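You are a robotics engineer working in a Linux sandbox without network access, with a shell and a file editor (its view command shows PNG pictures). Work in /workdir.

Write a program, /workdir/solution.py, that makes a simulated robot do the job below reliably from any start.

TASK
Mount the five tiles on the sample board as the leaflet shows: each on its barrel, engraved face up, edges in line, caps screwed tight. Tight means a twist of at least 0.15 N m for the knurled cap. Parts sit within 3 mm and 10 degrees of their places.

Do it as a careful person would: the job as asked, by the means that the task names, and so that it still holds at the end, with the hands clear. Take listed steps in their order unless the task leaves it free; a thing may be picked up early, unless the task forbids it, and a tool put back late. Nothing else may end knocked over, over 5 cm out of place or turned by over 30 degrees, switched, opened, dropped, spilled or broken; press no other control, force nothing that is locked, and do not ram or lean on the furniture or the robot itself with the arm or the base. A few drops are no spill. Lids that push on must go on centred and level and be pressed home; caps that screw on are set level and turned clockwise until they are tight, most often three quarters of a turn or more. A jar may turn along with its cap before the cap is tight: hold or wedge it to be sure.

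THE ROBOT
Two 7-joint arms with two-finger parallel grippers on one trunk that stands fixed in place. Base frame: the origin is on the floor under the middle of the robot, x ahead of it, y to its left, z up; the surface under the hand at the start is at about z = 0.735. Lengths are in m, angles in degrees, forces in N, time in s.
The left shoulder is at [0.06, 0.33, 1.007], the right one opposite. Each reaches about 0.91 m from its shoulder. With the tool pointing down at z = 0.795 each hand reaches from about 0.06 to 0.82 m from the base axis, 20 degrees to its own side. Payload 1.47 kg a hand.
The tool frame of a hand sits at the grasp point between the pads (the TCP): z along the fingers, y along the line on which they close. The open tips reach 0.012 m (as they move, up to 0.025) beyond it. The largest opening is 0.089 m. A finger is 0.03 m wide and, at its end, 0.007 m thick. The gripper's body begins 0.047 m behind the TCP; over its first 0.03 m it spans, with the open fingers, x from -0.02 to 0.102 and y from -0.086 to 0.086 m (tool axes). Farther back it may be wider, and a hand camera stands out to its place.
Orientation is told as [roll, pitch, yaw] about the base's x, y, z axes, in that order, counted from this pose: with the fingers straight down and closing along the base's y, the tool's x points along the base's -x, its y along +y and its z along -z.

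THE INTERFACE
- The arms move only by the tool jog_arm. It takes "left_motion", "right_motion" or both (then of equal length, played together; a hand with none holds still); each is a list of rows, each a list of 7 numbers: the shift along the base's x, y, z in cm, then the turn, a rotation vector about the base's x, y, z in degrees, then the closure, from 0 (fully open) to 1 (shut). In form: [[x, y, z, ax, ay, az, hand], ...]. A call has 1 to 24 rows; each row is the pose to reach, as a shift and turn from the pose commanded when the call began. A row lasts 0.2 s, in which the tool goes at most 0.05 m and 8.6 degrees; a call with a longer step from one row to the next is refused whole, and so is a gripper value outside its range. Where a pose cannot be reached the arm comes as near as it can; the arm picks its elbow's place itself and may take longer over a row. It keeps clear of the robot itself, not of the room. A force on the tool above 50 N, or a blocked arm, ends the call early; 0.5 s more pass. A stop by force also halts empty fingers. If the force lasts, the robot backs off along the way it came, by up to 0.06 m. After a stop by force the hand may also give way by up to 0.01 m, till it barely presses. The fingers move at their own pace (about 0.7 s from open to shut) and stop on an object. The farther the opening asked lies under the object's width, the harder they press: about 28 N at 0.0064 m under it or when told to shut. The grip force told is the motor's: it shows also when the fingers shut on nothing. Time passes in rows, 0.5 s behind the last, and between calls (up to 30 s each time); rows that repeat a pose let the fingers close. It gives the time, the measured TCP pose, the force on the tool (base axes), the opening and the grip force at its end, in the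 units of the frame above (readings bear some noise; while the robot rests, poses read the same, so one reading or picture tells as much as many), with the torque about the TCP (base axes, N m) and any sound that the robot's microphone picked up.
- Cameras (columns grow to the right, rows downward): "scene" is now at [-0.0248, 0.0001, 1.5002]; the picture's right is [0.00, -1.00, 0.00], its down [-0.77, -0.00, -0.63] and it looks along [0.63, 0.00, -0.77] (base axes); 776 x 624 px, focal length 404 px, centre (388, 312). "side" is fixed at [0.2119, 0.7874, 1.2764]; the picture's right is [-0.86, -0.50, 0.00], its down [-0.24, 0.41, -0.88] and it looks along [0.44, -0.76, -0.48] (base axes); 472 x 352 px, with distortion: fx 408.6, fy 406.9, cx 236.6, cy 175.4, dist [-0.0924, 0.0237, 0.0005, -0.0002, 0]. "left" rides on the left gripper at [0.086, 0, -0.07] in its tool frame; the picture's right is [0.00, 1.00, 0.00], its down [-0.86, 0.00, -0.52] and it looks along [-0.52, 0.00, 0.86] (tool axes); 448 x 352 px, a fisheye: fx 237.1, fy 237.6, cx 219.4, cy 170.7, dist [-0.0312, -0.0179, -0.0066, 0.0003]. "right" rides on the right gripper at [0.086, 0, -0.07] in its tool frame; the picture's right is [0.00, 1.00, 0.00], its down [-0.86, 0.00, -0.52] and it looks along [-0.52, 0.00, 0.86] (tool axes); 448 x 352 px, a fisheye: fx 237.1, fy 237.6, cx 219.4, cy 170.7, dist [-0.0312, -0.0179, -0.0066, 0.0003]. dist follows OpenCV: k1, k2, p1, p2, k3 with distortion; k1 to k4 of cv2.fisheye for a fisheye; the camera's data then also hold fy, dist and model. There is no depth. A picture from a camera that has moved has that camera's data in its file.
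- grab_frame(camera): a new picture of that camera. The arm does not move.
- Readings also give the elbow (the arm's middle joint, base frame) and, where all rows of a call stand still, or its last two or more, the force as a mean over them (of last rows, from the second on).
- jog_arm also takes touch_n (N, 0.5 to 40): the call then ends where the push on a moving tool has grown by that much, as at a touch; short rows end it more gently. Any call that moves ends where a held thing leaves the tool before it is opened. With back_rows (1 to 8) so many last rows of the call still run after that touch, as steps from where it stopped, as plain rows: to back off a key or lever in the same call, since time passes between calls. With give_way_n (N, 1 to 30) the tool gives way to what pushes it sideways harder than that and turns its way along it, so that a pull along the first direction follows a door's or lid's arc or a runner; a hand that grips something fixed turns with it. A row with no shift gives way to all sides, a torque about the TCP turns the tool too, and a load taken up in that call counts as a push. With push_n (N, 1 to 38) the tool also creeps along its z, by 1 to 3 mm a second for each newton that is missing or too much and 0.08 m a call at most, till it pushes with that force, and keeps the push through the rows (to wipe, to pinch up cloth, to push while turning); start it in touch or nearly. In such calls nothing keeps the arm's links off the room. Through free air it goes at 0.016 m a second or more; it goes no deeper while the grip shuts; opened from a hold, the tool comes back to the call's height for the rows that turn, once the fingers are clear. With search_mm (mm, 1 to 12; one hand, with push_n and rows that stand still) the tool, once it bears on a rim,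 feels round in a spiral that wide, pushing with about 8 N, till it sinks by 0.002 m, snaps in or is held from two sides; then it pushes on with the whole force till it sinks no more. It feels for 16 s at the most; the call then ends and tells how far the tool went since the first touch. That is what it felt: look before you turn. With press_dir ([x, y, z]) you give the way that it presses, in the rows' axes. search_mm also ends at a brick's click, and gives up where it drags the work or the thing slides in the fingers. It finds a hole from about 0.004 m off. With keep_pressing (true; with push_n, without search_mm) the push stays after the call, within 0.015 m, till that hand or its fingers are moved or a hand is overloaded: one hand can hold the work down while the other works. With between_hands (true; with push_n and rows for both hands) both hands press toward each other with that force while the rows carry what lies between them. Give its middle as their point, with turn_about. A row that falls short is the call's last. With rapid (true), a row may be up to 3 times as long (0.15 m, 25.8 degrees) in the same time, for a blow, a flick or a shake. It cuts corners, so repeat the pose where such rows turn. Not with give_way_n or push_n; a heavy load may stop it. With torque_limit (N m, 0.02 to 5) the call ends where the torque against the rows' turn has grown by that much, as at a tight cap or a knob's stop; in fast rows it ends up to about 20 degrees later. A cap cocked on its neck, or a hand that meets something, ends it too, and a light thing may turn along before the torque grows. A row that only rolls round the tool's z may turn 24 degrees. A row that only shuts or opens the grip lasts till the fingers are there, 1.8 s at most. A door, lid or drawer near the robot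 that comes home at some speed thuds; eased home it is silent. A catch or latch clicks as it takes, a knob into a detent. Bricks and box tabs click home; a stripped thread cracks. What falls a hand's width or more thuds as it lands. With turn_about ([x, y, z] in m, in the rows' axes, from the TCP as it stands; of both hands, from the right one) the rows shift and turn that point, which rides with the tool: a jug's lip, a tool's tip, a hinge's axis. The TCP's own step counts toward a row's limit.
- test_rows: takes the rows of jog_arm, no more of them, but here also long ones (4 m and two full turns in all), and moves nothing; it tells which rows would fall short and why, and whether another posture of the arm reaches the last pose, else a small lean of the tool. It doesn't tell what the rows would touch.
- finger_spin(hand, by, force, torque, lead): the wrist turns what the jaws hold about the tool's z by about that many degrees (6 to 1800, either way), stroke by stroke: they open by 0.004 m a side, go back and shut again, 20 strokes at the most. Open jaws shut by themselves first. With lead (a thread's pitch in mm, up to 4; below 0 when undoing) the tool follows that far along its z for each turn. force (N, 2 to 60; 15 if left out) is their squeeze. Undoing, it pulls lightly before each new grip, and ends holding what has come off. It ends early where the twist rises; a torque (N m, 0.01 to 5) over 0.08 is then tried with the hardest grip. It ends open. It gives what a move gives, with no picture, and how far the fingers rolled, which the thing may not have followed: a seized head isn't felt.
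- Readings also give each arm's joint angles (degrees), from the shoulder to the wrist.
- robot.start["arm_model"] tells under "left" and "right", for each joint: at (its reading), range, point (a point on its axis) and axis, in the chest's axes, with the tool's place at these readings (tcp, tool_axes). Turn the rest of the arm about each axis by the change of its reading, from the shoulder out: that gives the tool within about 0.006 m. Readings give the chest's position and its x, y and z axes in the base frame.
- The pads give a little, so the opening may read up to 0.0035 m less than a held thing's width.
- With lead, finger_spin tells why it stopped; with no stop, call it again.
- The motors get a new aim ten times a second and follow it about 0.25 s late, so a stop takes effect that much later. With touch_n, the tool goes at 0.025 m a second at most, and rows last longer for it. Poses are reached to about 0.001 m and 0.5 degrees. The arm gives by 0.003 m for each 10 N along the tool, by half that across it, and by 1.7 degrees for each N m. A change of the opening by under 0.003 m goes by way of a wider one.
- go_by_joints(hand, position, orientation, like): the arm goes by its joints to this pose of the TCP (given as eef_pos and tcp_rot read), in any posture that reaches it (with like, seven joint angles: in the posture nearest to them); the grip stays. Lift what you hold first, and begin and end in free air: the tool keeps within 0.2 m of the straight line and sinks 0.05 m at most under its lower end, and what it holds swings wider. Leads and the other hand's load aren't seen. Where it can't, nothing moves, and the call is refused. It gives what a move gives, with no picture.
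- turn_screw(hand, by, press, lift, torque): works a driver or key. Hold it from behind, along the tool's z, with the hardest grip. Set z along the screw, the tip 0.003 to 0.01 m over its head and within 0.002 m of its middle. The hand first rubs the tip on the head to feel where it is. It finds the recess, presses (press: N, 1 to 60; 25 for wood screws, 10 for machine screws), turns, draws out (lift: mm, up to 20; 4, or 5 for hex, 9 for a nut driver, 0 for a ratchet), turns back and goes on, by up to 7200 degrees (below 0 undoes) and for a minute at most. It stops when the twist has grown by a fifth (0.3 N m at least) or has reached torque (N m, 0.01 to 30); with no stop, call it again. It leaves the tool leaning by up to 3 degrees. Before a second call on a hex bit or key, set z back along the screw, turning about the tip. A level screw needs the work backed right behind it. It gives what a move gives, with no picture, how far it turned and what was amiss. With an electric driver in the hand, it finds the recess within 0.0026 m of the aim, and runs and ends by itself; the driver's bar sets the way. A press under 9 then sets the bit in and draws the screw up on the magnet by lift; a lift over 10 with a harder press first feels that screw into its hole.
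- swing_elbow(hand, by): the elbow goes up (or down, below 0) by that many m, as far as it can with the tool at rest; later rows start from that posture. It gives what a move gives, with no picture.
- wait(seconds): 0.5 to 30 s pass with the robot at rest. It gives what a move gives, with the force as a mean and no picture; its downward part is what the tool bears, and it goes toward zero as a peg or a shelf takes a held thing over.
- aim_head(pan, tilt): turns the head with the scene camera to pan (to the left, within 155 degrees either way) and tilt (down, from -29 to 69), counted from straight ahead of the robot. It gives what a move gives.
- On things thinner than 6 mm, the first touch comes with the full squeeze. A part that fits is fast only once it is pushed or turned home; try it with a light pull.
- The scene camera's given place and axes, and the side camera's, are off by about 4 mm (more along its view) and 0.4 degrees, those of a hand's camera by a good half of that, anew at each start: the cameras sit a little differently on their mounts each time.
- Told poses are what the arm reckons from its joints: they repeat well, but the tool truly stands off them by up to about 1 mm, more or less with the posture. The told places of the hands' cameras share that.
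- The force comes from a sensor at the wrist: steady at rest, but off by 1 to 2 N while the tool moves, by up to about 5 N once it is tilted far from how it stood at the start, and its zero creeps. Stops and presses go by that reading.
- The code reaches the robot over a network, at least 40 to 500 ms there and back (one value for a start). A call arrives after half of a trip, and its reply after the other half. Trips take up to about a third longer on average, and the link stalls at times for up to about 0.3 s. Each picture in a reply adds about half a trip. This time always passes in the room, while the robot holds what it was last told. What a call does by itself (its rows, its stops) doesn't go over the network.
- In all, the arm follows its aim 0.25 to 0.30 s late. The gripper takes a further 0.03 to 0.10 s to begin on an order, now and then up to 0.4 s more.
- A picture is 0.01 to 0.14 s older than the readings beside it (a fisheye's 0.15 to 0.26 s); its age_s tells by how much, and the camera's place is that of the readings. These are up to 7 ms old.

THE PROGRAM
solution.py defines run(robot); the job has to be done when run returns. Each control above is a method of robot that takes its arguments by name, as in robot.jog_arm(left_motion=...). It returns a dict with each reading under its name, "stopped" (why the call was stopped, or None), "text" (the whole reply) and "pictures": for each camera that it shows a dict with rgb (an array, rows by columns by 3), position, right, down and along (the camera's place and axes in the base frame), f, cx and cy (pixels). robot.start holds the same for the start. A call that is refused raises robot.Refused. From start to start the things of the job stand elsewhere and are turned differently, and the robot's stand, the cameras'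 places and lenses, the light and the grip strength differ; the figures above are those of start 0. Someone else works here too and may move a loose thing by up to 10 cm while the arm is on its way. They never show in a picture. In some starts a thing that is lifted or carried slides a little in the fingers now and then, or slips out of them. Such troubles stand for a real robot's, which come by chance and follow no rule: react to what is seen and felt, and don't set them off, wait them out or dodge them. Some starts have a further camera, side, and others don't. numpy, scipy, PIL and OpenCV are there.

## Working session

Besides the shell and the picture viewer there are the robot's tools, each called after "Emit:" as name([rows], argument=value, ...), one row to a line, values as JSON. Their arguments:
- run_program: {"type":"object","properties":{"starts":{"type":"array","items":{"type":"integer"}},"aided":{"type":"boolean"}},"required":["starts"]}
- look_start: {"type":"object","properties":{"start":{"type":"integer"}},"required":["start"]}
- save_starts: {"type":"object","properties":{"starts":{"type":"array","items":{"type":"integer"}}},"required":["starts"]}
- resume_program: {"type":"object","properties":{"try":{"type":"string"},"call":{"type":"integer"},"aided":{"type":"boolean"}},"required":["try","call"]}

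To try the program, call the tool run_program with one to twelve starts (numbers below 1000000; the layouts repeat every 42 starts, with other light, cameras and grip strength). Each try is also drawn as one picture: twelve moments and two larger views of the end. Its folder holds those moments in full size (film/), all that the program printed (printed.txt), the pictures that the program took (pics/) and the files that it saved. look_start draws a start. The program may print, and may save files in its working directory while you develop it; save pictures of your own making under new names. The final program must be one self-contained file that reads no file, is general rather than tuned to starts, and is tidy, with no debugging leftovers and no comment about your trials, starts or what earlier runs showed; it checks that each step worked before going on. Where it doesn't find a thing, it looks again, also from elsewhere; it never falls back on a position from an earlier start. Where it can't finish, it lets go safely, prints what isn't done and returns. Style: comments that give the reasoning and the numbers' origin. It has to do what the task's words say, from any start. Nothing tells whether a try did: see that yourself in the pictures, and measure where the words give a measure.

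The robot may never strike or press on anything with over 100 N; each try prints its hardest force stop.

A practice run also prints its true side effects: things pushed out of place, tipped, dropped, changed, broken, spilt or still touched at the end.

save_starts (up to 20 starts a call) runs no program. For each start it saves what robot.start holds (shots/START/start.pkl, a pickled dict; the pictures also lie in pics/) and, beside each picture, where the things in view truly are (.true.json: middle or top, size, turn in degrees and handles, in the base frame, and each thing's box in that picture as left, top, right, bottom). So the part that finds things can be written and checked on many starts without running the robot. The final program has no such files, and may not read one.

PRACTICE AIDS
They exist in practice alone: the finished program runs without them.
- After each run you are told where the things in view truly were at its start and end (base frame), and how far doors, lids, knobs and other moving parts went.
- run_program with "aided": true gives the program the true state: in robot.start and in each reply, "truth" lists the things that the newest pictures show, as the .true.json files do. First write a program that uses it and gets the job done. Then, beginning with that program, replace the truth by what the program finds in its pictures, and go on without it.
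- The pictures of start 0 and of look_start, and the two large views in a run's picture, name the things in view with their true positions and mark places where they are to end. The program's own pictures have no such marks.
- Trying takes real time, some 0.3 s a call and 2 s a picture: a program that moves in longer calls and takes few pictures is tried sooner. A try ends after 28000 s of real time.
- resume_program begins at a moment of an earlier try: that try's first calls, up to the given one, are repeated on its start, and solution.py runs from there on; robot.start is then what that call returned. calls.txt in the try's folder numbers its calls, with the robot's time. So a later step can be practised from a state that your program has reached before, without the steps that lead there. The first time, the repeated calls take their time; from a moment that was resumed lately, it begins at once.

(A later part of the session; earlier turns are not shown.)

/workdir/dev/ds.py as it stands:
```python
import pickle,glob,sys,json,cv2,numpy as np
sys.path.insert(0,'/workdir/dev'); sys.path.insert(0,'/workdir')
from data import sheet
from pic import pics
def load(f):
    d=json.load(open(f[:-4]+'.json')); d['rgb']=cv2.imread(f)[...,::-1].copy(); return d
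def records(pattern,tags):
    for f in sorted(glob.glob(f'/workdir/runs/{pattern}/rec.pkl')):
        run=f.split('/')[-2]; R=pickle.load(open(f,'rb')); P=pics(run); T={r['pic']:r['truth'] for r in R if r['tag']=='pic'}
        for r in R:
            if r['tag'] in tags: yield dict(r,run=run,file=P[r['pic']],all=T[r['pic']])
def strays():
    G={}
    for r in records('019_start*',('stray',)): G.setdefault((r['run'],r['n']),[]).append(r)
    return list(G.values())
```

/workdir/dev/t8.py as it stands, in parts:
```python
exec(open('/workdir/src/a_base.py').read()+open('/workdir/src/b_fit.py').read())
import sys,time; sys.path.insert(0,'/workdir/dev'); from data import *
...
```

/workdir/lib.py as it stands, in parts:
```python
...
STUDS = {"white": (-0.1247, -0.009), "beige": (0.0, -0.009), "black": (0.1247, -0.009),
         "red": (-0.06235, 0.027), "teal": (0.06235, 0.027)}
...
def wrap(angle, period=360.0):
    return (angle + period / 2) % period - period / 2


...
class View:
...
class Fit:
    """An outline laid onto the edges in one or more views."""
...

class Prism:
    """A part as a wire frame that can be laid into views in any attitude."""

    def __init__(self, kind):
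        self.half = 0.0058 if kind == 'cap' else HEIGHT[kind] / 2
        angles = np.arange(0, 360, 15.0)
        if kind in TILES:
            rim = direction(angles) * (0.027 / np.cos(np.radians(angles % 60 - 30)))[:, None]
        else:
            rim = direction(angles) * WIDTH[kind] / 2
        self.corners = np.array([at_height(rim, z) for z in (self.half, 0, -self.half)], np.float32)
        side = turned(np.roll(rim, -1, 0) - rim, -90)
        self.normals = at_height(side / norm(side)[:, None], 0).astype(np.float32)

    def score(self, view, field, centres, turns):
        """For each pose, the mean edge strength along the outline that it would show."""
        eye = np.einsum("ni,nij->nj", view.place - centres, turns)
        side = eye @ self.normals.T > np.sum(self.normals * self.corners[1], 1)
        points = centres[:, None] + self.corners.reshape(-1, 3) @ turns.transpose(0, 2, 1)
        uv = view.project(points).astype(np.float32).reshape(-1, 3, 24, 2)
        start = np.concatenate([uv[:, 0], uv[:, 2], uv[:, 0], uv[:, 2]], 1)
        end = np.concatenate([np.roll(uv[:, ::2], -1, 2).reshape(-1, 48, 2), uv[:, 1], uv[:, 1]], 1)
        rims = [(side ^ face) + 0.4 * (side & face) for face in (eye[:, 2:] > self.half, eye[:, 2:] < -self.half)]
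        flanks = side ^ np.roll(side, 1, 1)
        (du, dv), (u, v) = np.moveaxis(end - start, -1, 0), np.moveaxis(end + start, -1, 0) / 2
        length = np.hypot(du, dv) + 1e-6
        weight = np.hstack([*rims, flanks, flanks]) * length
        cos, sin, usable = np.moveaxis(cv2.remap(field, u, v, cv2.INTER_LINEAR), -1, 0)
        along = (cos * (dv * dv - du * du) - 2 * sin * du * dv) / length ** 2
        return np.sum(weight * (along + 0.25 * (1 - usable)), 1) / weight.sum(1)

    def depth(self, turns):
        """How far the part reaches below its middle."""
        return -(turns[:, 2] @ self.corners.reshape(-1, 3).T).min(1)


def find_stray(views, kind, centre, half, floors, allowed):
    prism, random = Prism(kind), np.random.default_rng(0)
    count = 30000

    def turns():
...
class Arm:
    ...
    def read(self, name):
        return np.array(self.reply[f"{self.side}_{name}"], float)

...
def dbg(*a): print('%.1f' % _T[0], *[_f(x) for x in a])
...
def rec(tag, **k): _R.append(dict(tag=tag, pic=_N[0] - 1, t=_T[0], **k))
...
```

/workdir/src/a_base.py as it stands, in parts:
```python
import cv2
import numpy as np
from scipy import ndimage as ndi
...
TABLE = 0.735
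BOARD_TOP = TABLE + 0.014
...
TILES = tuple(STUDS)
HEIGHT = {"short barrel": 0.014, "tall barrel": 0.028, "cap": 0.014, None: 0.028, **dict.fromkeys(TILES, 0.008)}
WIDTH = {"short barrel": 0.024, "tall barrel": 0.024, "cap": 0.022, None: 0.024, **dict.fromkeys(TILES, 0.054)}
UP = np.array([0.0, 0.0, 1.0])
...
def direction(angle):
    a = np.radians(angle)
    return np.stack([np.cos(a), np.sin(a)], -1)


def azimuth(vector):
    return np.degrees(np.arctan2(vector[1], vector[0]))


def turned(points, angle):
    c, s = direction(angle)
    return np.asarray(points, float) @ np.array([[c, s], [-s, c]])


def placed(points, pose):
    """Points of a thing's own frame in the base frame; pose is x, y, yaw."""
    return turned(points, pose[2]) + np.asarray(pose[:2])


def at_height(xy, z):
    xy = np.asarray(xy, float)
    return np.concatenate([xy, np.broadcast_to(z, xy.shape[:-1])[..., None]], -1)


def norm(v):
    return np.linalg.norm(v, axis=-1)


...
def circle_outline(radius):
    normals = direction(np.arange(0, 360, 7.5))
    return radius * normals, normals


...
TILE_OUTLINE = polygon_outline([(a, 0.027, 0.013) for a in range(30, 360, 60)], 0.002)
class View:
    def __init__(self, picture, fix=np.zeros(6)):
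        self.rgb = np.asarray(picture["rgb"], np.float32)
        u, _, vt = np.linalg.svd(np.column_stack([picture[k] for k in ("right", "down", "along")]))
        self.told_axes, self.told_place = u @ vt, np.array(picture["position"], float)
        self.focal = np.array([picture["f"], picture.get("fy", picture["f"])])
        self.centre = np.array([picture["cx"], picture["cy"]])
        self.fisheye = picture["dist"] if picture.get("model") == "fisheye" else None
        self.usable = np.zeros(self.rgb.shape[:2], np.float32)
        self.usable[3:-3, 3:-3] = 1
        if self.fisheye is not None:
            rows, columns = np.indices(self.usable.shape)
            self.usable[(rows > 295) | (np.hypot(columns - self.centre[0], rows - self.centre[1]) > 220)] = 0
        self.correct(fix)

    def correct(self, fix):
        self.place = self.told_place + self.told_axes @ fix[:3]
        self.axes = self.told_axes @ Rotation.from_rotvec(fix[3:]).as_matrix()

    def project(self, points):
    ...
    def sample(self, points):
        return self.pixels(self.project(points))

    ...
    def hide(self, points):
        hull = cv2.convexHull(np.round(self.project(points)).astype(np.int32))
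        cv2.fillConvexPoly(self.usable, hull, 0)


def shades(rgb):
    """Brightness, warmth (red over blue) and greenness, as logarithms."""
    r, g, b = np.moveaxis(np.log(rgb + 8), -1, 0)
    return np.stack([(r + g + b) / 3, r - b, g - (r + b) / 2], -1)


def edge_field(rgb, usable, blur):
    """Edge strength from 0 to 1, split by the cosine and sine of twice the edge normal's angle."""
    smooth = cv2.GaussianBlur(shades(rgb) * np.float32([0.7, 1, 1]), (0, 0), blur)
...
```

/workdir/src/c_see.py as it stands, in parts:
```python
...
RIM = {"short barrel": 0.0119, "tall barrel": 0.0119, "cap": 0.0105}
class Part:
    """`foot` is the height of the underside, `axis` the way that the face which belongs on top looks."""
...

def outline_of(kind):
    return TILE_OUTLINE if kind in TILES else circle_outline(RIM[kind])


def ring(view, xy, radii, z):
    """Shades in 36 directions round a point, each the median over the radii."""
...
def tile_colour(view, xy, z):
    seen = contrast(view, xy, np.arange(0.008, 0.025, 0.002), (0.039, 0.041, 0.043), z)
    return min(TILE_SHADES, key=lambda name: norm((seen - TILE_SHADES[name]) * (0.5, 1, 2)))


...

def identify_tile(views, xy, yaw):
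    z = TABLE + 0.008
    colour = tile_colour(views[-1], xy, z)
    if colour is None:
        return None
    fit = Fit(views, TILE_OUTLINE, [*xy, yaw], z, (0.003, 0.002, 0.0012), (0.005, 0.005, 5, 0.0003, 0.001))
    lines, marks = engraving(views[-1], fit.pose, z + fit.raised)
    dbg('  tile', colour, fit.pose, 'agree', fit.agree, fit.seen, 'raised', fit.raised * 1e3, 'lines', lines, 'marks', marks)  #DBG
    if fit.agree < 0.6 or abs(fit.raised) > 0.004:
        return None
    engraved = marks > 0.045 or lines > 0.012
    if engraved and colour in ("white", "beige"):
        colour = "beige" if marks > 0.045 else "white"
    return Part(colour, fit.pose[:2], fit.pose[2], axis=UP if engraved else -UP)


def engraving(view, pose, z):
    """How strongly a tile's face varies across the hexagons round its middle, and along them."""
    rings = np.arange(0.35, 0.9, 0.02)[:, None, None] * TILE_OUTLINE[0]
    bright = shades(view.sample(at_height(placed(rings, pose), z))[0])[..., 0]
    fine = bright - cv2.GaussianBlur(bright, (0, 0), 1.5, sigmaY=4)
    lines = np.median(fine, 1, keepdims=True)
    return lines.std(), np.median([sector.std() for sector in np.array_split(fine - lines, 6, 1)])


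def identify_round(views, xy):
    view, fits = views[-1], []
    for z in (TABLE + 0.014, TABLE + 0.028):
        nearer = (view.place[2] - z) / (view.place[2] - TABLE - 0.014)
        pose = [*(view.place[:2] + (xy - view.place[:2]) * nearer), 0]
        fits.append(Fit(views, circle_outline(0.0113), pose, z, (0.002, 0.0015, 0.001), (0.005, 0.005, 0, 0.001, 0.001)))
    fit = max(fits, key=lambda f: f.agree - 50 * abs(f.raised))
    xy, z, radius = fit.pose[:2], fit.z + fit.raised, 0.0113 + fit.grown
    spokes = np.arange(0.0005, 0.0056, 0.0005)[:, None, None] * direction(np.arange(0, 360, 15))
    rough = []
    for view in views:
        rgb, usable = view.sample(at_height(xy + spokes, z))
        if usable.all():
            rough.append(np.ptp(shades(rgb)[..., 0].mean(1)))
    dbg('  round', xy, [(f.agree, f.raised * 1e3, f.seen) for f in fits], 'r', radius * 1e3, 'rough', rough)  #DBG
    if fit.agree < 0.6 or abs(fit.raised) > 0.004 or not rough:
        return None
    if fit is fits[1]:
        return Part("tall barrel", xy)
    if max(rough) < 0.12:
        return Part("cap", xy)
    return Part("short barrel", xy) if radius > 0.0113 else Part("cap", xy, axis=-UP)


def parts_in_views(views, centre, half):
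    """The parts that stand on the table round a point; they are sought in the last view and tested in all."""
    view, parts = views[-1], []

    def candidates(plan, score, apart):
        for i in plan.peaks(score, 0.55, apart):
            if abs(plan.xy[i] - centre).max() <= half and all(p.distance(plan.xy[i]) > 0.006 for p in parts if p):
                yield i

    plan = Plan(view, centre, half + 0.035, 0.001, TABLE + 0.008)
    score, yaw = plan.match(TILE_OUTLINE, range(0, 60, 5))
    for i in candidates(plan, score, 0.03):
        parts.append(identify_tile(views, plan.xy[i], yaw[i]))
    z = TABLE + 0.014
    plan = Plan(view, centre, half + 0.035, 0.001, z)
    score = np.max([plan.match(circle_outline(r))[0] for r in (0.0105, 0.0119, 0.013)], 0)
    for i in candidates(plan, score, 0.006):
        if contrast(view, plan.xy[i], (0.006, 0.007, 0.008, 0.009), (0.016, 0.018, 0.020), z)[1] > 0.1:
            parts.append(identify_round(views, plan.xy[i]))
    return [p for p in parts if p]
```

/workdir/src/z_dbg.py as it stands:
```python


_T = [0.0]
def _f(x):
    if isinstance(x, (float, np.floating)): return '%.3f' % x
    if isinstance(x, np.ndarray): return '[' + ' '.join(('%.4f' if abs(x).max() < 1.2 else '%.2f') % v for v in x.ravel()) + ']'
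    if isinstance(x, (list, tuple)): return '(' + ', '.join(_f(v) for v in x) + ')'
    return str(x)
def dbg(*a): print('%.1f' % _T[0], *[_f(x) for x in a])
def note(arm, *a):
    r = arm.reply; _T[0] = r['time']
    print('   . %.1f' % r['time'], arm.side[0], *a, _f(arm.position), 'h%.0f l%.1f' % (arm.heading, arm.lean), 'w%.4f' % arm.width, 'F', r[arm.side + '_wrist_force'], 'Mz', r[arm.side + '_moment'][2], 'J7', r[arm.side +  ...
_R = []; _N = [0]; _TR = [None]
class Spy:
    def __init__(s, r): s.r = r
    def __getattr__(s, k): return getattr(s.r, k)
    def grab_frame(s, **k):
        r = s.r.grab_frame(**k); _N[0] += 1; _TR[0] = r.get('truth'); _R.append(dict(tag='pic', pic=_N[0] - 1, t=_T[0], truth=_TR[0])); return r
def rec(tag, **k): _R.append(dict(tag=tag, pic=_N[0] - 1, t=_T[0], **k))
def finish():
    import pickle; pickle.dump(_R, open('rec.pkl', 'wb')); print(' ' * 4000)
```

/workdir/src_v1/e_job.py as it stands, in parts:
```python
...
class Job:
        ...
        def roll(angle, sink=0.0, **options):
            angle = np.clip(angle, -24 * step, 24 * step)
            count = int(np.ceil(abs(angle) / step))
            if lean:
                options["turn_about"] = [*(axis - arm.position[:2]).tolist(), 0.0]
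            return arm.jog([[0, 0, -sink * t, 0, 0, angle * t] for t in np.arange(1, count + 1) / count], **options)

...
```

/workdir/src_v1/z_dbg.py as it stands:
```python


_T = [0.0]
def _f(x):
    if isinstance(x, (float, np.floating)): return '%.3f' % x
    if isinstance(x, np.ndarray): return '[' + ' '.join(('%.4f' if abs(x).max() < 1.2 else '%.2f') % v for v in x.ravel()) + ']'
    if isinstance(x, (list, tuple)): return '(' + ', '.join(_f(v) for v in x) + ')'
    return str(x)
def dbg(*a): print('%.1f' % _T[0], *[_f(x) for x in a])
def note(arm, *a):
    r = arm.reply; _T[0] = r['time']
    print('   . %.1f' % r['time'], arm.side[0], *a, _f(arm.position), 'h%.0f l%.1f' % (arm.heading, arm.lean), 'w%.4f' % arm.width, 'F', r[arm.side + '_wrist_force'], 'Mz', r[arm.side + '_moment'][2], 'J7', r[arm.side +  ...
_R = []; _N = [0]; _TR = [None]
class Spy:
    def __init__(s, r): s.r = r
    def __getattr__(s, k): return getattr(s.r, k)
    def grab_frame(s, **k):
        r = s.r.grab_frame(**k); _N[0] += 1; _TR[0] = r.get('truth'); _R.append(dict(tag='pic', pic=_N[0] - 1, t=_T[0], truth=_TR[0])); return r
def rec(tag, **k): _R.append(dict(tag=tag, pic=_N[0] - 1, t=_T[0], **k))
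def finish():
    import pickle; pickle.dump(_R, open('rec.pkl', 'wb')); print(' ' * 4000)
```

```bash
cd /workdir; python3 - <<'E'
s=open('src/a_base.py').read()
s=s.replace("import cv2\n","from functools import cached_property\n\nimport cv2\n",1)
s=s.replace('''        cv2.fillConvexPoly(self.usable, hull, 0)
''','''        cv2.fillConvexPoly(self.usable, hull, 0)
        self.crests.clear()

    def edges(self, blur):
        """The picture's edge field, thinned to the crests of the edges, with the usable mask as third layer."""
        if blur not in self.crests:
            (cos, sin), power = edge_field(self.rgb, self.usable > 0, blur)
            crest = np.sqrt(power / (ndi.maximum_filter(power, 5) + 1e-9))
            self.crests[blur] = np.dstack([cos * crest, sin * crest, self.usable]).astype(np.float32)
        return self.crests[blur]
''').replace("        self.correct(fix)\n","        self.crests = {}\n        self.correct(fix)\n",1).replace("from functools import cached_property\n\n","")
open('src/a_base.py','w').write(s)

open('src/b_prism.py','w').write('''

class Prism:
    """A part as a wire frame that can be laid into views in any attitude.

    A pose is a row of six: the part's middle, the azimuth and tilt of its axis, and its turn about that axis.
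    """

    def __init__(self, kind):
        self.half = 0.0058 if kind == "cap" else HEIGHT[kind] / 2
        angles = np.arange(0, 360, 15.0)
        rim = direction(angles) * WIDTH[kind] / 2
        if kind in TILES:
            rim /= np.cos(np.radians(angles % 60 - 30))[:, None]
        self.corners = np.array([at_height(rim, z) for z in (self.half, 0, -self.half)])
        side = turned(np.roll(rim, -1, 0) - rim, -90)
        self.normals = at_height(side / norm(side)[:, None], 0)

    @staticmethod
    def axes(poses):
        return Rotation.from_euler("ZYZ", poses[..., 3:], degrees=True).as_matrix()

    def depth(self, poses):
        """How far the part reaches below its middle."""
        return -np.min(self.axes(poses)[..., 2, :] @ self.corners.reshape(-1, 3).T, -1)

    def score(self, views, poses, blur=1.0):
        """For each pose, the mean edge strength along the lines that the views would show of it."""
        axes, scores = self.axes(poses), []
        points = poses[:, None, :3] + self.corners.reshape(-1, 3) @ axes.transpose(0, 2, 1)
        for view in views:
            eye = np.einsum("ni,nij->nj", view.place - poses[:, :3], axes)
            side = eye @ self.normals.T > np.sum(self.normals * self.corners[1], 1)
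            rims = [(side ^ face) + 0.4 * (side & face) for face in (eye[:, 2:] > self.half, eye[:, 2:] < -self.half)]
            flanks = side ^ np.roll(side, 1, 1)
            top, waist, bottom = view.project(points).astype(np.float32).reshape(-1, 3, 24, 2).swapaxes(0, 1)
            start = np.hstack([top, bottom, top, bottom])
            end = np.hstack([np.roll(top, -1, 1), np.roll(bottom, -1, 1), waist, waist])
            (du, dv), (u, v) = np.moveaxis(end - start, -1, 0), np.moveaxis(end + start, -1, 0) / 2
            length = np.hypot(du, dv) + 1e-6
            weight = np.hstack([*rims, flanks, flanks]) * length
            cos, sin, usable = np.moveaxis(cv2.remap(view.edges(blur), u, v, cv2.INTER_LINEAR), -1, 0)
            along = (cos * (dv * dv - du * du) - 2 * sin * du * dv) / length ** 2
            scores.append(np.sum(weight * (along + 0.25 * (1 - usable)), 1) / weight.sum(1))
        return np.mean(scores, 0)
''')

open('src/c_stray.py','w').write('''

def find_stray(views, kind, centre, half, allowed):
    """A dropped part in whatever attitude it came to rest, or None; `allowed` tells which poses count."""
    prism, random, count = Prism(kind), np.random.default_rng(0), 30000
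    floors = (TABLE, TABLE, BOARD_TOP, BOARD_TOP, BOARD_TOP + 0.022, BOARD_TOP + 0.036)
    tilts = (0, 12, 22) if kind in TILES else (0, 40, 90, 90)
    poses = np.c_[centre + random.uniform(-half, half, (count, 2)), random.choice(floors, count),
                  random.uniform(0, 360, count), random.choice(tilts, count), random.uniform(0, 60, count)]
    poses[:, 2] += prism.depth(poses)
    for spread in (4, 3, 3, 2, 2, 1.5, 1.5, 1, 1, 0.7, 0.5, 0.4):
        poses = poses[(poses[:, 2] - prism.depth(poses) > TABLE - 0.003) & allowed(poses)]
        if not len(poses):
            return None
        propped = poses[:, 4] % 90 != 0
        scores = prism.score(views, poses, 2.0 if spread >= 2 else 1.0) - 0.06 * propped
        order = np.argsort(-scores)
        # The best pose of each cell breeds, so that one lucky guess does not crowd out the others.
        cells = np.round(poses[order][:, [0, 1, 2, 4]] / (0.004, 0.004, 0.004, 30))
        best = order[np.sort(np.unique(cells, axis=0, return_index=True)[1])]
        score, pose = scores[best[0]], poses[best[0]]
        parents = best[(random.random(2000) ** 2 * min(len(best), 50 * spread)).astype(int)]
        noise = random.normal(size=(2000, 6)) * spread * random.random((2000, 1)) * (0.001, 0.001, 0.001, 8, 3, 2)
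        noise[:, 4] *= propped[parents]
        noise[:, 5] -= noise[:, 3]
        poses = np.r_[poses[best[:100]], poses[parents] + noise]
    dbg('  stray', kind, 'score', score, pose[:3], pose[3:])  #DBG
    if score < 0.42:
        return None
    axes = prism.axes(pose)
    foot = pose[2] - min(prism.depth(pose), 0.009) - 0.001
    return Part(kind, pose[:2], azimuth(axes[:, 0 if kind in TILES else 2]), max(foot, TABLE), axes[:, 2])
''')

s=open('src/c_see.py').read()
a=s.index('def identify_tile'); b=s.index('def parts_in_views')
s=s[:a]+'''def engraving(view, pose, z):
    """How strongly a tile's face varies across the hexagons round its middle, and along them."""
    rings = np.arange(0.35, 0.9, 0.02)[:, None, None] * TILE_OUTLINE[0]
    bright = shades(view.sample(at_height(placed(rings, pose), z))[0])[..., 0]
    fine = bright - cv2.GaussianBlur(bright, (0, 0), 1.5, sigmaY=4)
    lines = np.median(fine, 1, keepdims=True)
    return lines.std(), np.median([sector.std() for sector in np.array_split(fine - lines, 6, 1)])


def identify_tile(views, xy, yaw):
    z = TABLE + 0.008
    colour = tile_colour(views[-1], xy, z)
    if colour is None:
        return None
    fit = Fit(views, TILE_OUTLINE, [*xy, yaw], z, (0.003, 0.002, 0.0012), (0.005, 0.005, 5, 0.0003, 0.001))
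    lines, marks = engraving(views[-1], fit.pose, z + fit.raised)
    engraved = marks > 0.05 or lines > 0.01
    dbg('  tile', colour, fit.pose, 'agree', fit.agree, fit.seen, 'raised', fit.raised * 1e3, 'lines', lines, 'marks', marks)  #DBG
    if fit.agree < (0.6 if engraved else 0.8):
        return None
    if engraved and colour in ("white", "beige"):
        colour = "beige" if marks > 0.06 else "white"
    return Part(colour, fit.pose[:2], fit.pose[2], axis=UP if engraved else -UP)


def identify_round(views, xy):
    """`xy` is where the last view puts the part's top if that is 14 mm high; the other views tell the true height."""
    eye, standing, lying = views[-1].place, {}, 0
    shifts = np.mgrid[-3:3.1:0.75, -3:3.1:0.75, -1.5:1.6:1.5, :1, :1, :1].reshape(6, -1).T * 0.001
    attitudes = np.mgrid[-6:6.1:1.5, -6:6.1:1.5, :1, :180:15, 90:91, :1].reshape(6, -1).T * (0.001, 0.001, 0, 1, 1, 0)
    for kind in RIM:
        prism, z = Prism(kind), TABLE + HEIGHT[kind]
        top = eye[:2] + (xy - eye[:2]) * (eye[2] - z) / (eye[2] - TABLE - 0.014)
        poses = np.r_[top, z - prism.half, 0, 0, 0] + shifts
        scores = prism.score(views, poses)
        standing[kind] = scores.max(), poses[scores.argmax(), :2]
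        lying = max(lying, prism.score(views, np.r_[xy, TABLE + WIDTH[kind] / 2, 0, 0, 0] + attitudes).max())
    kind = max(standing, key=lambda k: standing[k][0])
    score, xy = standing[kind]
    fit = Fit(views, circle_outline(RIM[kind]), [*xy, 0], TABLE + HEIGHT[kind], (0.0015, 0.001), (0.005, 0.005, 0, 0.001, 0.001))
    xy, z = fit.pose[:2], fit.z + fit.raised
    spokes = np.arange(0.0005, 0.0056, 0.0005)[:, None, None] * direction(np.arange(0, 360, 15))
    rough = max((np.ptp(shades(rgb)[..., 0].mean(1)) for rgb, usable in
                 (view.sample(at_height(xy + spokes, z)) for view in views) if usable.all()), default=0)
    dbg('  round', xy, kind, np.array([s[0] for s in standing.values()]), 'lying', lying, 'r', (RIM[kind] + fit.grown) * 1e3, 'raised', fit.raised * 1e3, 'rough', rough)  #DBG
    if score < max(lying + 0.04, 0.4):
        return None
    if kind == "tall barrel":
        return Part(kind, xy)
    if rough < 0.1:
        return Part("cap", xy)
    return Part("short barrel", xy) if RIM[kind] + fit.grown > 0.0113 else Part("cap", xy, axis=-UP)


'''+s[b:]
s=s.replace('''def outline_of(kind):
    return TILE_OUTLINE if kind in TILES else circle_outline(RIM[kind])


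''','')
open('src/c_see.py','w').write(s)
E
cat src/[a-d]_*.py src/z_dbg.py > lib.py; time python3 dev/u5.py 1 | cut -c1-220 | sed 's/np.float64//' 
```

```text
BAD 126 3 (2, 1) white 17 0.747 -> ('white', (1.0)) ['([0.6543 0.2710 -0.5015], agree, 0.732, 168, raised, 0.294, lines, 0.021, marks, 0.040)']
OK  126 7 (1, 0) cap 180 0.742 -> ('cap', (-1.0)) ['(cap, [0.4395 0.3107 0.6794], lying, 0.371, r, 10.534, raised, -0.757, rough, 1.335)']
OK  126 7 (2, 1) cap 180 0.742 -> ('cap', (-1.0)) ['(cap, [0.4066 0.3744 0.6617], lying, 0.334, r, 10.587, raised, -0.794, rough, 1.314)']
BAD 126 8 (1, 0) cap 139 0.746 -> ('short barrel', (1.0)) ['(cap, [0.3725 0.0880 0.4525], lying, 0.293, r, 11.310, raised, -0.338, rough, 1.119)']
BAD 126 8 (2, 1) cap 139 0.746 -> ('cap', (-1.0)) ['(cap, [0.4212 0.1989 0.4689], lying, 0.288, r, 10.781, raised, 0.259, rough, 1.088)']
OK  126 8 (2, 1) cap 180 0.742 -> ('cap', (-1.0)) ['(cap, [0.4157 0.2975 0.6475], lying, 0.417, r, 10.482, raised, -0.234, rough, 1.177)']
OK  128 5 (1, 0) cap 180 0.742 -> ('cap', (-1.0)) ['(cap, [0.5167 0.3393 0.7234], lying, 0.430, r, 10.637, raised, -0.679, rough, 1.788)']
OK  128 5 (2, 1) cap 180 0.742 -> ('cap', (-1.0)) ['(cap, [0.4985 0.3649 0.7821], lying, 0.328, r, 10.635, raised, -0.643, rough, 0.556)']
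OK  128 7 (1, 0) cap 0 0.742 -> ('cap', (1.0)) ['(cap, [0.4660 0.3271 0.6923], lying, 0.374, r, 9.939, raised, -0.220, rough, 0.016)']
OK  128 7 (2, 1) cap 0 0.742 -> ('cap', (1.0)) ['(cap, [0.4693 0.4135 0.6748], lying, 0.342, r, 10.536, raised, -0.034, rough, 0.022)']
OK  131 11 (1, 0) cap 0 0.742 -> ('cap', (1.0)) ['(cap, [0.4075 0.2832 0.5433], lying, 0.334, r, 9.967, raised, 0.420, rough, 0.079)']
OK  131 11 (2, 1) cap 0 0.742 -> ('cap', (1.0)) ['(cap, [0.3435 0.2805 0.5407], lying, 0.310, r, 10.106, raised, 0.191, rough, 0.037)']
OK  131 13 (1, 0) cap 0 0.742 -> ('cap', (1.0)) ['(cap, [0.4171 0.3021 0.6422], lying, 0.396, r, 9.539, raised, 0.100, rough, 0.015)']
OK  131 13 (2, 1) cap 0 0.742 -> ('cap', (1.0)) ['(cap, [0.4474 0.3676 0.6164], lying, 0.363, r, 10.687, raised, -0.176, rough, 0.023)']
OK  132 5 (1, 0) cap 180 0.742 -> ('cap', (-1.0)) ['(cap, [0.3548 0.1658 0.6430], lying, 0.334, r, 10.547, raised, -0.741, rough, 1.421)']
OK  132 5 (2, 1) cap 180 0.742 -> ('cap', (-1.0)) ['(cap, [0.3753 0.3049 0.6773], lying, 0.292, r, 10.636, raised, -1.140, rough, 0.633)']
BAD 133 2 (1, 0) black 15 0.747 -> ('black', (1.0)) ['([0.53 -0.09 26.95], agree, 0.625, 168, raised, 0.640, lines, 0.089, marks, 0.304)']
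BAD 133 2 (2, 1) black 15 0.747 -> ('black', (1.0)) ['([0.53 -0.09 25.52], agree, 0.720, 168, raised, 0.932, lines, 0.087, marks, 0.395)']
BAD 133 6 (1, 0) cap 90 0.746 -> ('short barrel', (1.0)) ['(cap, [0.5223 0.4299 0.5513], lying, 0.473, r, 11.452, raised, 0.205, rough, 0.392)']
BAD 133 6 (2, 1) cap 90 0.746 -> ('cap', (-1.0)) ['(cap, [0.4480 0.3718 0.5029], lying, 0.419, r, 10.045, raised, -0.109, rough, 0.285)']
OK  138 6 (1, 0) cap 0 0.742 -> ('cap', (1.0)) ['(cap, [0.4233 0.2488 0.6112], lying, 0.364, r, 10.214, raised, 0.122, rough, 0.019)']
OK  138 6 (2, 1) cap 0 0.742 -> ('cap', (1.0)) ['(cap, [0.4165 0.3540 0.6746], lying, 0.335, r, 10.019, raised, -0.205, rough, 0.021)']
OK  138 7 (1, 0) cap 180 0.742 -> ('cap', (-1.0)) ['(cap, [0.4937 0.3728 0.7552], lying, 0.403, r, 10.482, raised, -0.876, rough, 1.196)']
OK  138 7 (2, 1) cap 180 0.742 -> ('cap', (-1.0)) ['(cap, [0.4752 0.4456 0.7486], lying, 0.311, r, 10.497, raised, -0.072, rough, 0.954)']
OK  143 4 (1, 0) cap 0 0.742 -> ('cap', (1.0)) ['(cap, [0.5187 0.3655 0.7126], lying, 0.370, r, 10.310, raised, -0.235, rough, 0.017)']
OK  143 4 (2, 1) cap 0 0.742 -> ('cap', (1.0)) ['(cap, [0.4691 0.3293 0.7098], lying, 0.400, r, 10.710, raised, -0.109, rough, 0.021)']
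OK  143 6 (1, 0) cap 180 0.742 -> ('cap', (-1.0)) ['(cap, [0.4855 0.3595 0.6423], lying, 0.376, r, 10.550, raised, -0.096, rough, 2.241)']
OK  143 6 (2, 1) cap 180 0.742 -> ('cap', (-1.0)) ['(cap, [0.4750 0.4329 0.6835], lying, 0.290, r, 10.462, raised, 0.296, rough, 1.028)']
244 251 [0.8 1.6 2.2]
real	0m30.224s
user	0m27.742s
sys	0m1.019s
```

```bash
cd /workdir; python3 - <<'E'
s=open('src/c_see.py').read()
s=s.replace('''    if rough < 0.1:
        return Part("cap", xy)
''','''    if rough < 0.15:
        return Part("cap", xy)
    if rough < 0.45 or score < 0.52:
        return None
''')
open('src/c_see.py','w').write(s)
E
cat src/[a-d]_*.py src/z_dbg.py > lib.py
cat > dev/u7.py <<'E'
import sys,time; sys.path.insert(0,'/workdir/dev')
from ds import *
from lib import *
np.set_printoptions(precision=2,suppress=True,linewidth=200)
def seat_height(kind, stud):
    barrel = HEIGHT["short barrel" if stud in TILES[:3] else "tall barrel"]
    return BOARD_TOP + (barrel + 0.008 if kind == "cap" else barrel if kind in TILES else 0)
for f in sorted(glob.glob('runs/016_*/rec.pkl')):
    T=[r['truth'] for r in pickle.load(open(f,'rb')) if r['tag']=='pic'][-1]
    b=[t for t in T if 'board' in t['name']][0]
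    print(f[5:18],[(int(wrap(t['yaw']-b['yaw'],60))) for t in T if 'tile' in t['name'] and t['centre'][2]>0.76],end=';')
print()
R={}
for r in records('01[69]_*',('after',)):
    v=View(load(r['file']),r['fix']); k=r['kind']; pr=Prism(k); out=[]
    b=[t for t in r['all'] if 'board' in t['name']]
    for kk,dz in ((k,0),(k,0.014 if k!='tall barrel' else -0.014)):
        d=np.mgrid[-3:3.1:.75,-3:3.1:.75,:1,:1,:1,-30:30:(2 if k in TILES else 60)].reshape(6,-1).T*(1e-3,1e-3,0,0,0,1)
        poses=np.r_[placed(STUDS[r['stud']],r['board']),seat_height(k,r['stud'])+HEIGHT[k]-pr.half+dz,0,0,r['board'][2]]+d
        s=pr.score([v],poses); i=s.argmax(); out+=[s[i],norm(d[i,:2])*1e3,abs(d[i,5])*(k in TILES)]
    R.setdefault(k if k!='cap' else 'cap '+r['stud'],[]).append(out[:4])
for k in sorted(R): print(k,len(R[k]),*np.percentile(R[k],[0,10,50,100],axis=0).T)
E
python3 dev/u7.py
```

```text
016_start101/ [-1, -1, -1, 1, -2];016_start106/ [-1, -1, -1, 0, 0];016_start109/ [0, 0, 0, 1, 0];016_start112/ [1, -1, 0, 0, 0];016_start115/ [0, 0, -1, 0, -1];016_start86/r [0, 0, 0, 0, 26];016_start88/r [1, -3, -1, 0, 0];016_start89/r [0, 0, 0, 0, -1];016_start92/r [0, 0, 0, 0, 0];016_start93/r [0, 0, 0, 1, 0];016_start94/r [0, 0, 0, 1, 1];016_start97/r [0, -1, 0, 0, 0];
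beige 16 [0.82 0.84 0.86 0.92] [0.   0.   0.75 1.5 ] [0. 0. 0. 2.] [0.38 0.4  0.5  0.53]
black 13 [0.55 0.59 0.64 0.78] [0.   0.15 0.75 2.25] [0. 0. 0. 2.] [0.26 0.27 0.3  0.4 ]
cap beige 11 [0.38 0.4  0.47 0.53] [0.   0.   1.68 2.37] [0. 0. 0. 0.] [0.3  0.3  0.34 0.41]
cap black 10 [0.42 0.45 0.51 0.56] [0.   0.   0.91 2.7 ] [0. 0. 0. 0.] [0.14 0.16 0.17 0.3 ]
cap red 10 [0.41 0.46 0.49 0.55] [0.   0.   0.91 1.68] [0. 0. 0. 0.] [0.2  0.21 0.24 0.25]
cap teal 9 [0.49 0.5  0.55 0.65] [0.   0.   0.75 1.06] [0. 0. 0. 0.] [0.29 0.3  0.32 0.39]
cap white 11 [0.26 0.3  0.35 0.43] [0.75 1.06 1.68 3.09] [0. 0. 0. 0.] [0.2  0.21 0.3  0.37]
red 14 [0.81 0.82 0.87 0.91] [0.   0.   0.75 3.  ] [0. 0. 0. 0.] [0.38 0.39 0.41 0.45]
short barrel 50 [0.58 0.65 0.71 0.88] [0.   0.   1.06 3.  ] [0. 0. 0. 0.] [0.34 0.41 0.46 0.75]
tall barrel 33 [0.21 0.63 0.7  0.78] [0.   0.   0.75 1.68] [0. 0. 0. 0.] [0.15 0.36 0.41 0.6 ]
teal 13 [0.81 0.82 0.84 0.87] [0.   0.   0.75 1.06] [0. 0. 0. 2.] [0.34 0.36 0.38 0.47]
white 14 [0.78 0.82 0.83 0.86] [0.   0.   0.75 1.06] [0. 0. 0. 0.] [0.36 0.36 0.39 0.42]
```

```bash
cd /workdir; python3 - <<'E'
import pickle
R=[r for r in pickle.load(open('runs/016_start86/rec.pkl','rb')) if r['tag']=='pic']
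last={}
for r in R:
    for t in r['truth']:
        if 'tile' in t['name'] or 'board' in t['name']:
            k=(t['centre'][2]>0.76,round(t['yaw']/3))
            if last.get(t['name'])!=k and t['centre'][2]>0.76 and r['t']>300: print(round(r['t']),t['name'],t['centre'],t['yaw'],t['tilt'])
            last[t['name']]=k
print([(t['name'],t['centre'],t['yaw']) for t in R[-1]['truth'] if 'tile' in t['name'] or 'board' in t['name']])
E
grep -E 'STEP|TIGHT|SEARCH' runs/016_start86/printed.txt | tail -14 | cut -c1-170
```

```text
308 black tile [0.666, -0.237, 0.817] 56.0 0
310 black tile [0.606, 0.007, 0.845] 95.0 0
340 red tile [0.467, 0.28, 0.816] -119.0 0
343 red tile [0.619, 0.242, 0.844] -145.0 0
367 teal tile [0.486, 0.402, 0.816] -134.0 0
371 teal tile [0.634, 0.12, 0.845] -145.0 1
388 black tile [0.647, 0.036, 0.767] 94.0 0
692 black tile [0.647, 0.035, 0.767] 121.0 0
[('grey sample board', [0.646, 0.16, 0.763], -85.0), ('white tile', [0.626, 0.282, 0.767], -25.0), ('red tile', [0.667, 0.224, 0.781], -145.0), ('beige tile', [0.637, 0.159, 0.767], 155.0), ('teal tile', [0.678, 0.1, 0.781], -145.0), ('black tile', [0.647, 0.035, 0.767], 121.0)]
321.7 STEP (red, red) 0
356.1 STEP (teal, teal) 0
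384.6 SEARCH sink 14.992 err [-1.47 0.61] relative [-1.59 -0.07]
388.5 STEP (cap, white) 0
484.6 TIGHT white 1442 [0.1705 0.0801 0.1001 0.0401 0.0794 0.1492 0.2398]
490.7 STEP (cap, beige) 0
584.6 TIGHT beige 1449 [0.1706 0.1204 0.0901 0.0700 0.1000 0.1398 0.2096]
590.6 STEP (cap, black) 0
686.6 TIGHT black 1450 [0.0900 0.1602 0.1899 0.2199]
692.5 STEP (cap, red) 0
704.1 STEP (cap, red) 1
801.9 TIGHT red 1442 [0.1301 0.0900 0.0801 0.0501 0.1501 0.2004 0.2801]
808.9 STEP (cap, teal) 0
938.0 TIGHT teal 1444 [0.0900 0.0300 0.1300 0.1900 0.2700]
```

```bash
cd /workdir; python3 - <<'E'
import pickle
R=[r for r in pickle.load(open('runs/016_start86/rec.pkl','rb')) if r['tag']=='pic']
for r in R:
    for t in r['truth']:
        if 'black' in t['name'] and r['t']>380: print(round(r['t']),t['centre'],t['yaw'],end='; ')
E
echo; awk '$2>597 && $2<693 || ($1>597 && $1<693)' runs/016_start86/printed.txt | sed 's/   \. //; s/ jog//; s/J7.*//' | cut -c1-125 | head -90
```

```text
388 [0.647, 0.036, 0.767] 94.0; 392 [0.647, 0.036, 0.767] 94.0; 398 [0.647, 0.036, 0.767] 94.0; 400 [0.647, 0.036, 0.767] 94.0; 403 [0.647, 0.036, 0.767] 94.0; 491 [0.647, 0.036, 0.767] 94.0; 494 [0.647, 0.036, 0.767] 94.0; 500 [0.647, 0.036, 0.767] 94.0; 502 [0.647, 0.036, 0.767] 94.0; 504 [0.647, 0.036, 0.767] 94.0; 591 [0.647, 0.036, 0.767] 94.0; 594 [0.647, 0.036, 0.767] 94.0; 602 [0.647, 0.036, 0.767] 94.0; 603 [0.647, 0.036, 0.767] 94.0; 607 [0.647, 0.036, 0.767] 94.0; 692 [0.647, 0.035, 0.767] 121.0; 696 [0.647, 0.035, 0.767] 121.0; 705 [0.647, 0.035, 0.767] 121.0; 708 [0.647, 0.035, 0.767] 121.0; 714 [0.647, 0.035, 0.767] 121.0; 716 [0.647, 0.035, 0.767] 121.0; 719 [0.647, 0.035, 0.767] 121.0; 809 [0.647, 0.035, 0.767] 121.0; 818 [0.647, 0.035, 0.767] 121.0; 824 [0.647, 0.035, 0.767] 121.0; 826 [0.647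, 0.035, 0.767] 121.0; 844 [0.647, 0.035, 0.767] 121.0; 850 [0.647, 0.035, 0.767] 121.0; 852 [0.647, 0.035, 0.767] 121.0; 856 [0.647, 0.035, 0.767] 121.0; 944 [0.647, 0.035, 0.767] 121.0; 949 [0.647, 0.035, 0.767] 121.0; 
597.4 l 1 {} [0.4506 -0.2260 0.8097] h-55 l-0.4 w0.0344 F [0.0, -0.3, 0.4] Mz 0.01 
600.2 l 10 {'touch_n': 5} [0.4503 -0.2265 0.7595] h-55 l-0.5 w0.0344 F [-0.1, -0.4, 0.0] Mz 0.01 
601.5 l 1 {} [0.4504 -0.2266 0.7603] h-55 l-0.4 w0.0216 F [-0.3, -0.5, 0.7] Mz 0.0 
601.5 held cap offset [0.64 -0.00 25.30] shift [-0.7954 -0.9911] score 0.831 agree 0.625 48 grown -0.044 w 0.022
603.4 l 2 {} [0.4503 -0.2263 0.8350] h-55 l-0.2 w0.0216 F [-0.4, -0.3, 0.3] Mz 0.0 
603.4 held cap offset [0.64 -0.00 25.30] shift [-0.81 -1.81] score 0.689 agree 0.604 48 grown -0.187 w 0.022
607.3 l 9 {} [0.5994 0.0408 0.8630] h5 l0.0 w0.0216 F [0.0, -0.4, 0.0] Mz 0.0 
607.3 held cap offset [0.64 -0.00 25.30] shift [-0.9229 -0.2432] score 0.628 agree 0.708 48 grown -0.224 w 0.022
607.3 track [-0.3599 -0.3850 -0.0396] raised -0.056 126 1.000 [0.1596 0.2070]
609.2 l 2 {} [0.6458 0.0349 0.8181] h5 l-0.1 w0.0216 F [-0.2, -0.1, -0.2] Mz 0.01 
610.6 l 2 {} [0.6458 0.0348 0.8065] h5 l-0.2 w0.0216 F [-0.4, -0.2, -0.1] Mz 0.01 
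610.6 hover error [-0.4457 0.0482 -0.7963]
612.9 l 7 {'touch_n': 6} [0.6468 0.0350 0.7999] h5 l0.0 w0.0212 F [-0.2, 0.7, 4.5] Mz 0.03 
612.9 INSERT cap black 0 sink 3.396 err [0.5543 0.2482] [-0.20 0.70 4.50]
615.5 l 8 {'torque_limit': 0.1} [0.6468 0.0347 0.7995] h-165 l-0.1 w0.0212 F [0.4, 0.8, 4.7] Mz 0.02 
615.5 turn black 170 z 1.540 [0.40 0.80 4.70] -138.626 136.374 False
617.2 l 1 {} [0.6467 0.0347 0.7994] h-165 l-0.1 w0.0324 F [0.0, -0.2, 0.4] Mz 0.01 
620.5 l 12 {} [0.6464 0.0349 0.7965] h110 l0.2 w0.0324 F [-0.6, -0.5, -0.1] Mz 0.01 
621.5 l 1 {} [0.6472 0.0348 0.8006] h110 l0.1 w0.0324 F [-0.2, -0.5, -0.1] Mz 0.0 
622.8 l 1 {} [0.6469 0.0348 0.8002] h110 l-0.4 w0.0216 F [-0.3, -0.2, 0.2] Mz -0.02 
626.0 l 12 {'torque_limit': 0.1} [0.6473 0.0348 0.7997] h-165 l-0.3 w0.0212 F [-0.4, -0.4, 0.1] Mz -0.01 
626.0 turn black 445 z 1.740 [-0.4000 -0.4000 0.1000] -138.626 136.374 False
627.3 l 1 {} [0.6474 0.0348 0.7999] h-165 l-0.3 w0.0324 F [-0.2, -0.3, -0.1] Mz 0.01 
630.5 l 12 {} [0.6478 0.0348 0.8001] h110 l0.0 w0.0324 F [-0.1, -0.3, -0.1] Mz 0.01 
631.6 l 1 {} [0.6474 0.0344 0.8000] h110 l0.0 w0.0324 F [0.0, -0.4, 0.0] Mz 0.0 
633.6 l 1 {} [0.6475 0.0343 0.8004] h109 l-0.0 w0.0216 F [1.2, -2.3, -0.3] Mz -0.02 
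637.7 l 12 {'torque_limit': 0.1} [0.6477 0.0349 0.8000] h-165 l-0.2 w0.0216 F [0.5, -1.9, 1.6] Mz 0.0 
637.7 turn black 719 z 2.040 [0.50 -1.90 1.60] -138.626 136.374 False
638.9 l 1 {} [0.6475 0.0358 0.7990] h-165 l-0.2 w0.0316 F [-0.1, -0.2, 0.2] Mz 0.01 
642.1 l 12 {} [0.6473 0.0360 0.7995] h110 l-0.0 w0.0316 F [0.1, -0.4, 0.2] Mz 0.0 
643.2 l 1 {} [0.6472 0.0351 0.7993] h110 l-0.1 w0.0316 F [0.0, 0.0, 0.2] Mz 0.0 
644.5 l 1 {} [0.6472 0.0347 0.7994] h110 l-0.1 w0.0216 F [-1.2, -0.3, 1.0] Mz -0.01 
648.1 l 12 {'torque_limit': 0.1} [0.6472 0.0346 0.7990] h-165 l-0.3 w0.0216 F [-0.9, 0.2, 0.8] Mz -0.01 
648.1 turn black 994 z 1.040 [-0.9000 0.2000 0.8000] -138.626 136.374 False
649.4 l 1 {} [0.6472 0.0346 0.7990] h-165 l-0.4 w0.0316 F [0.0, -0.2, 0.1] Mz 0.0 
652.6 l 12 {} [0.6469 0.0358 0.7985] h110 l-0.3 w0.0316 F [0.1, -0.1, 0.1] Mz 0.0 
653.6 l 1 {} [0.6472 0.0348 0.7988] h110 l0.4 w0.0316 F [0.1, 0.1, 0.1] Mz 0.01 
654.9 l 1 {} [0.6474 0.0346 0.7991] h110 l0.3 w0.0220 F [-1.2, 0.0, 1.3] Mz -0.01 
659.3 l 12 {'torque_limit': 0.1} [0.6473 0.0347 0.7987] h-165 l0.1 w0.0220 F [0.2, -1.1, -0.1] Mz -0.01 
659.3 turn black 1269 z 0.740 [0.2000 -1.1000 -0.1000] -138.626 136.374 False
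660.6 l 1 {} [0.6474 0.0347 0.7987] h-165 l0.1 w0.0320 F [0.2, -0.2, -0.1] Mz 0.0 
664.0 l 12 {} [0.6478 0.0347 0.7984] h110 l-0.0 w0.0320 F [-0.3, -0.2, 0.0] Mz 0.0 
665.0 l 1 {} [0.6478 0.0348 0.7980] h110 l-0.1 w0.0320 F [-0.2, -0.5, 0.3] Mz 0.0 
666.3 l 1 {} [0.6474 0.0347 0.7980] h110 l0.0 w0.0220 F [-0.6, -0.4, 0.4] Mz 0.0 
669.4 l 12 {'torque_limit': 0.1} [0.6472 0.0353 0.7978] h-71 l0.1 w0.0212 F [-0.4, 0.9, 0.1] Mz 0.03 
669.4 turn black 1450 z -0.160 [-0.4000 0.9000 0.1000] -138.626 136.374 True
670.8 l 1 {} [0.6473 0.0353 0.7979] h-71 l0.1 w0.0324 F [0.0, -0.1, 0.3] Mz 0.0 
673.3 l 8 {} [0.6472 0.0356 0.7979] h110 l0.2 w0.0324 F [-0.2, 0.0, 0.3] Mz 0.0 
674.3 l 1 {} [0.6475 0.0341 0.7989] h110 l0.2 w0.0324 F [0.0, 0.1, 0.3] Mz 0.0 
675.6 l 1 {} [0.6475 0.0343 0.7985] h110 l-0.3 w0.0212 F [0.2, -0.2, 0.2] Mz 0.03 
677.2 l 4 {} [0.6479 0.0351 0.7986] h20 l0.1 w0.0216 F [1.1, 0.2, 0.1] Mz 0.0 
678.5 l 1 {} [0.6474 0.0347 0.7985] h20 l0.1 w0.0316 F [-0.1, 0.0, 0.5] Mz 0.0 
680.1 l 4 {} [0.6480 0.0350 0.7978] h110 l-0.2 w0.0316 F [-0.1, -0.2, 0.0] Mz 0.0 
681.2 l 1 {} [0.6472 0.0349 0.7985] h110 l0.2 w0.0316 F [0.3, 0.0, 0.6] Mz 0.0 
682.4 l 1 {} [0.6471 0.0349 0.7985] h110 l0.2 w0.0216 F [-1.2, -0.2, 0.8] Mz 0.01 
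683.5 l 1 {} [0.6471 0.0350 0.7985] h107 l0.2 w0.0216 F [0.2, -0.2, 0.3] Mz 0.09 
684.5 l 1 {} [0.6471 0.0351 0.7985] h104 l0.2 w0.0212 F [-0.4, -0.4, 0.1] Mz 0.16 
685.5 l 1 {} [0.6471 0.0351 0.7985] h101 l0.2 w0.0216 F [1.1, -0.5, 0.2] Mz 0.19 
686.6 l 1 {} [0.6471 0.0351 0.7985] h98 l0.3 w0.0216 F [0.4, 0.0, 0.3] Mz 0.22 
686.6 TIGHT black 1450 [0.0900 0.1602 0.1899 0.2199]
687.8 l 1 {} [0.6471 0.0350 0.7985] h98 l0.3 w0.0335 F [0.0, 0.0, -0.1] Mz 0.0 
689.0 l 1 {} [0.6475 0.0344 0.8367] h98 l0.2 w0.0335 F [-0.3, -0.7, 0.7] Mz 0.01 
692.5 l 13 {} [0.5993 0.0414 0.8652] h5 l-0.1 w0.0335 F [0.1, 0.1, 0.3] Mz 0.0 
692.5 track [0.2681 -0.8135 0.0444] raised -0.090 127 1.000 [0.1567 0.2078]
692.5 STEP (cap, red) 0
```

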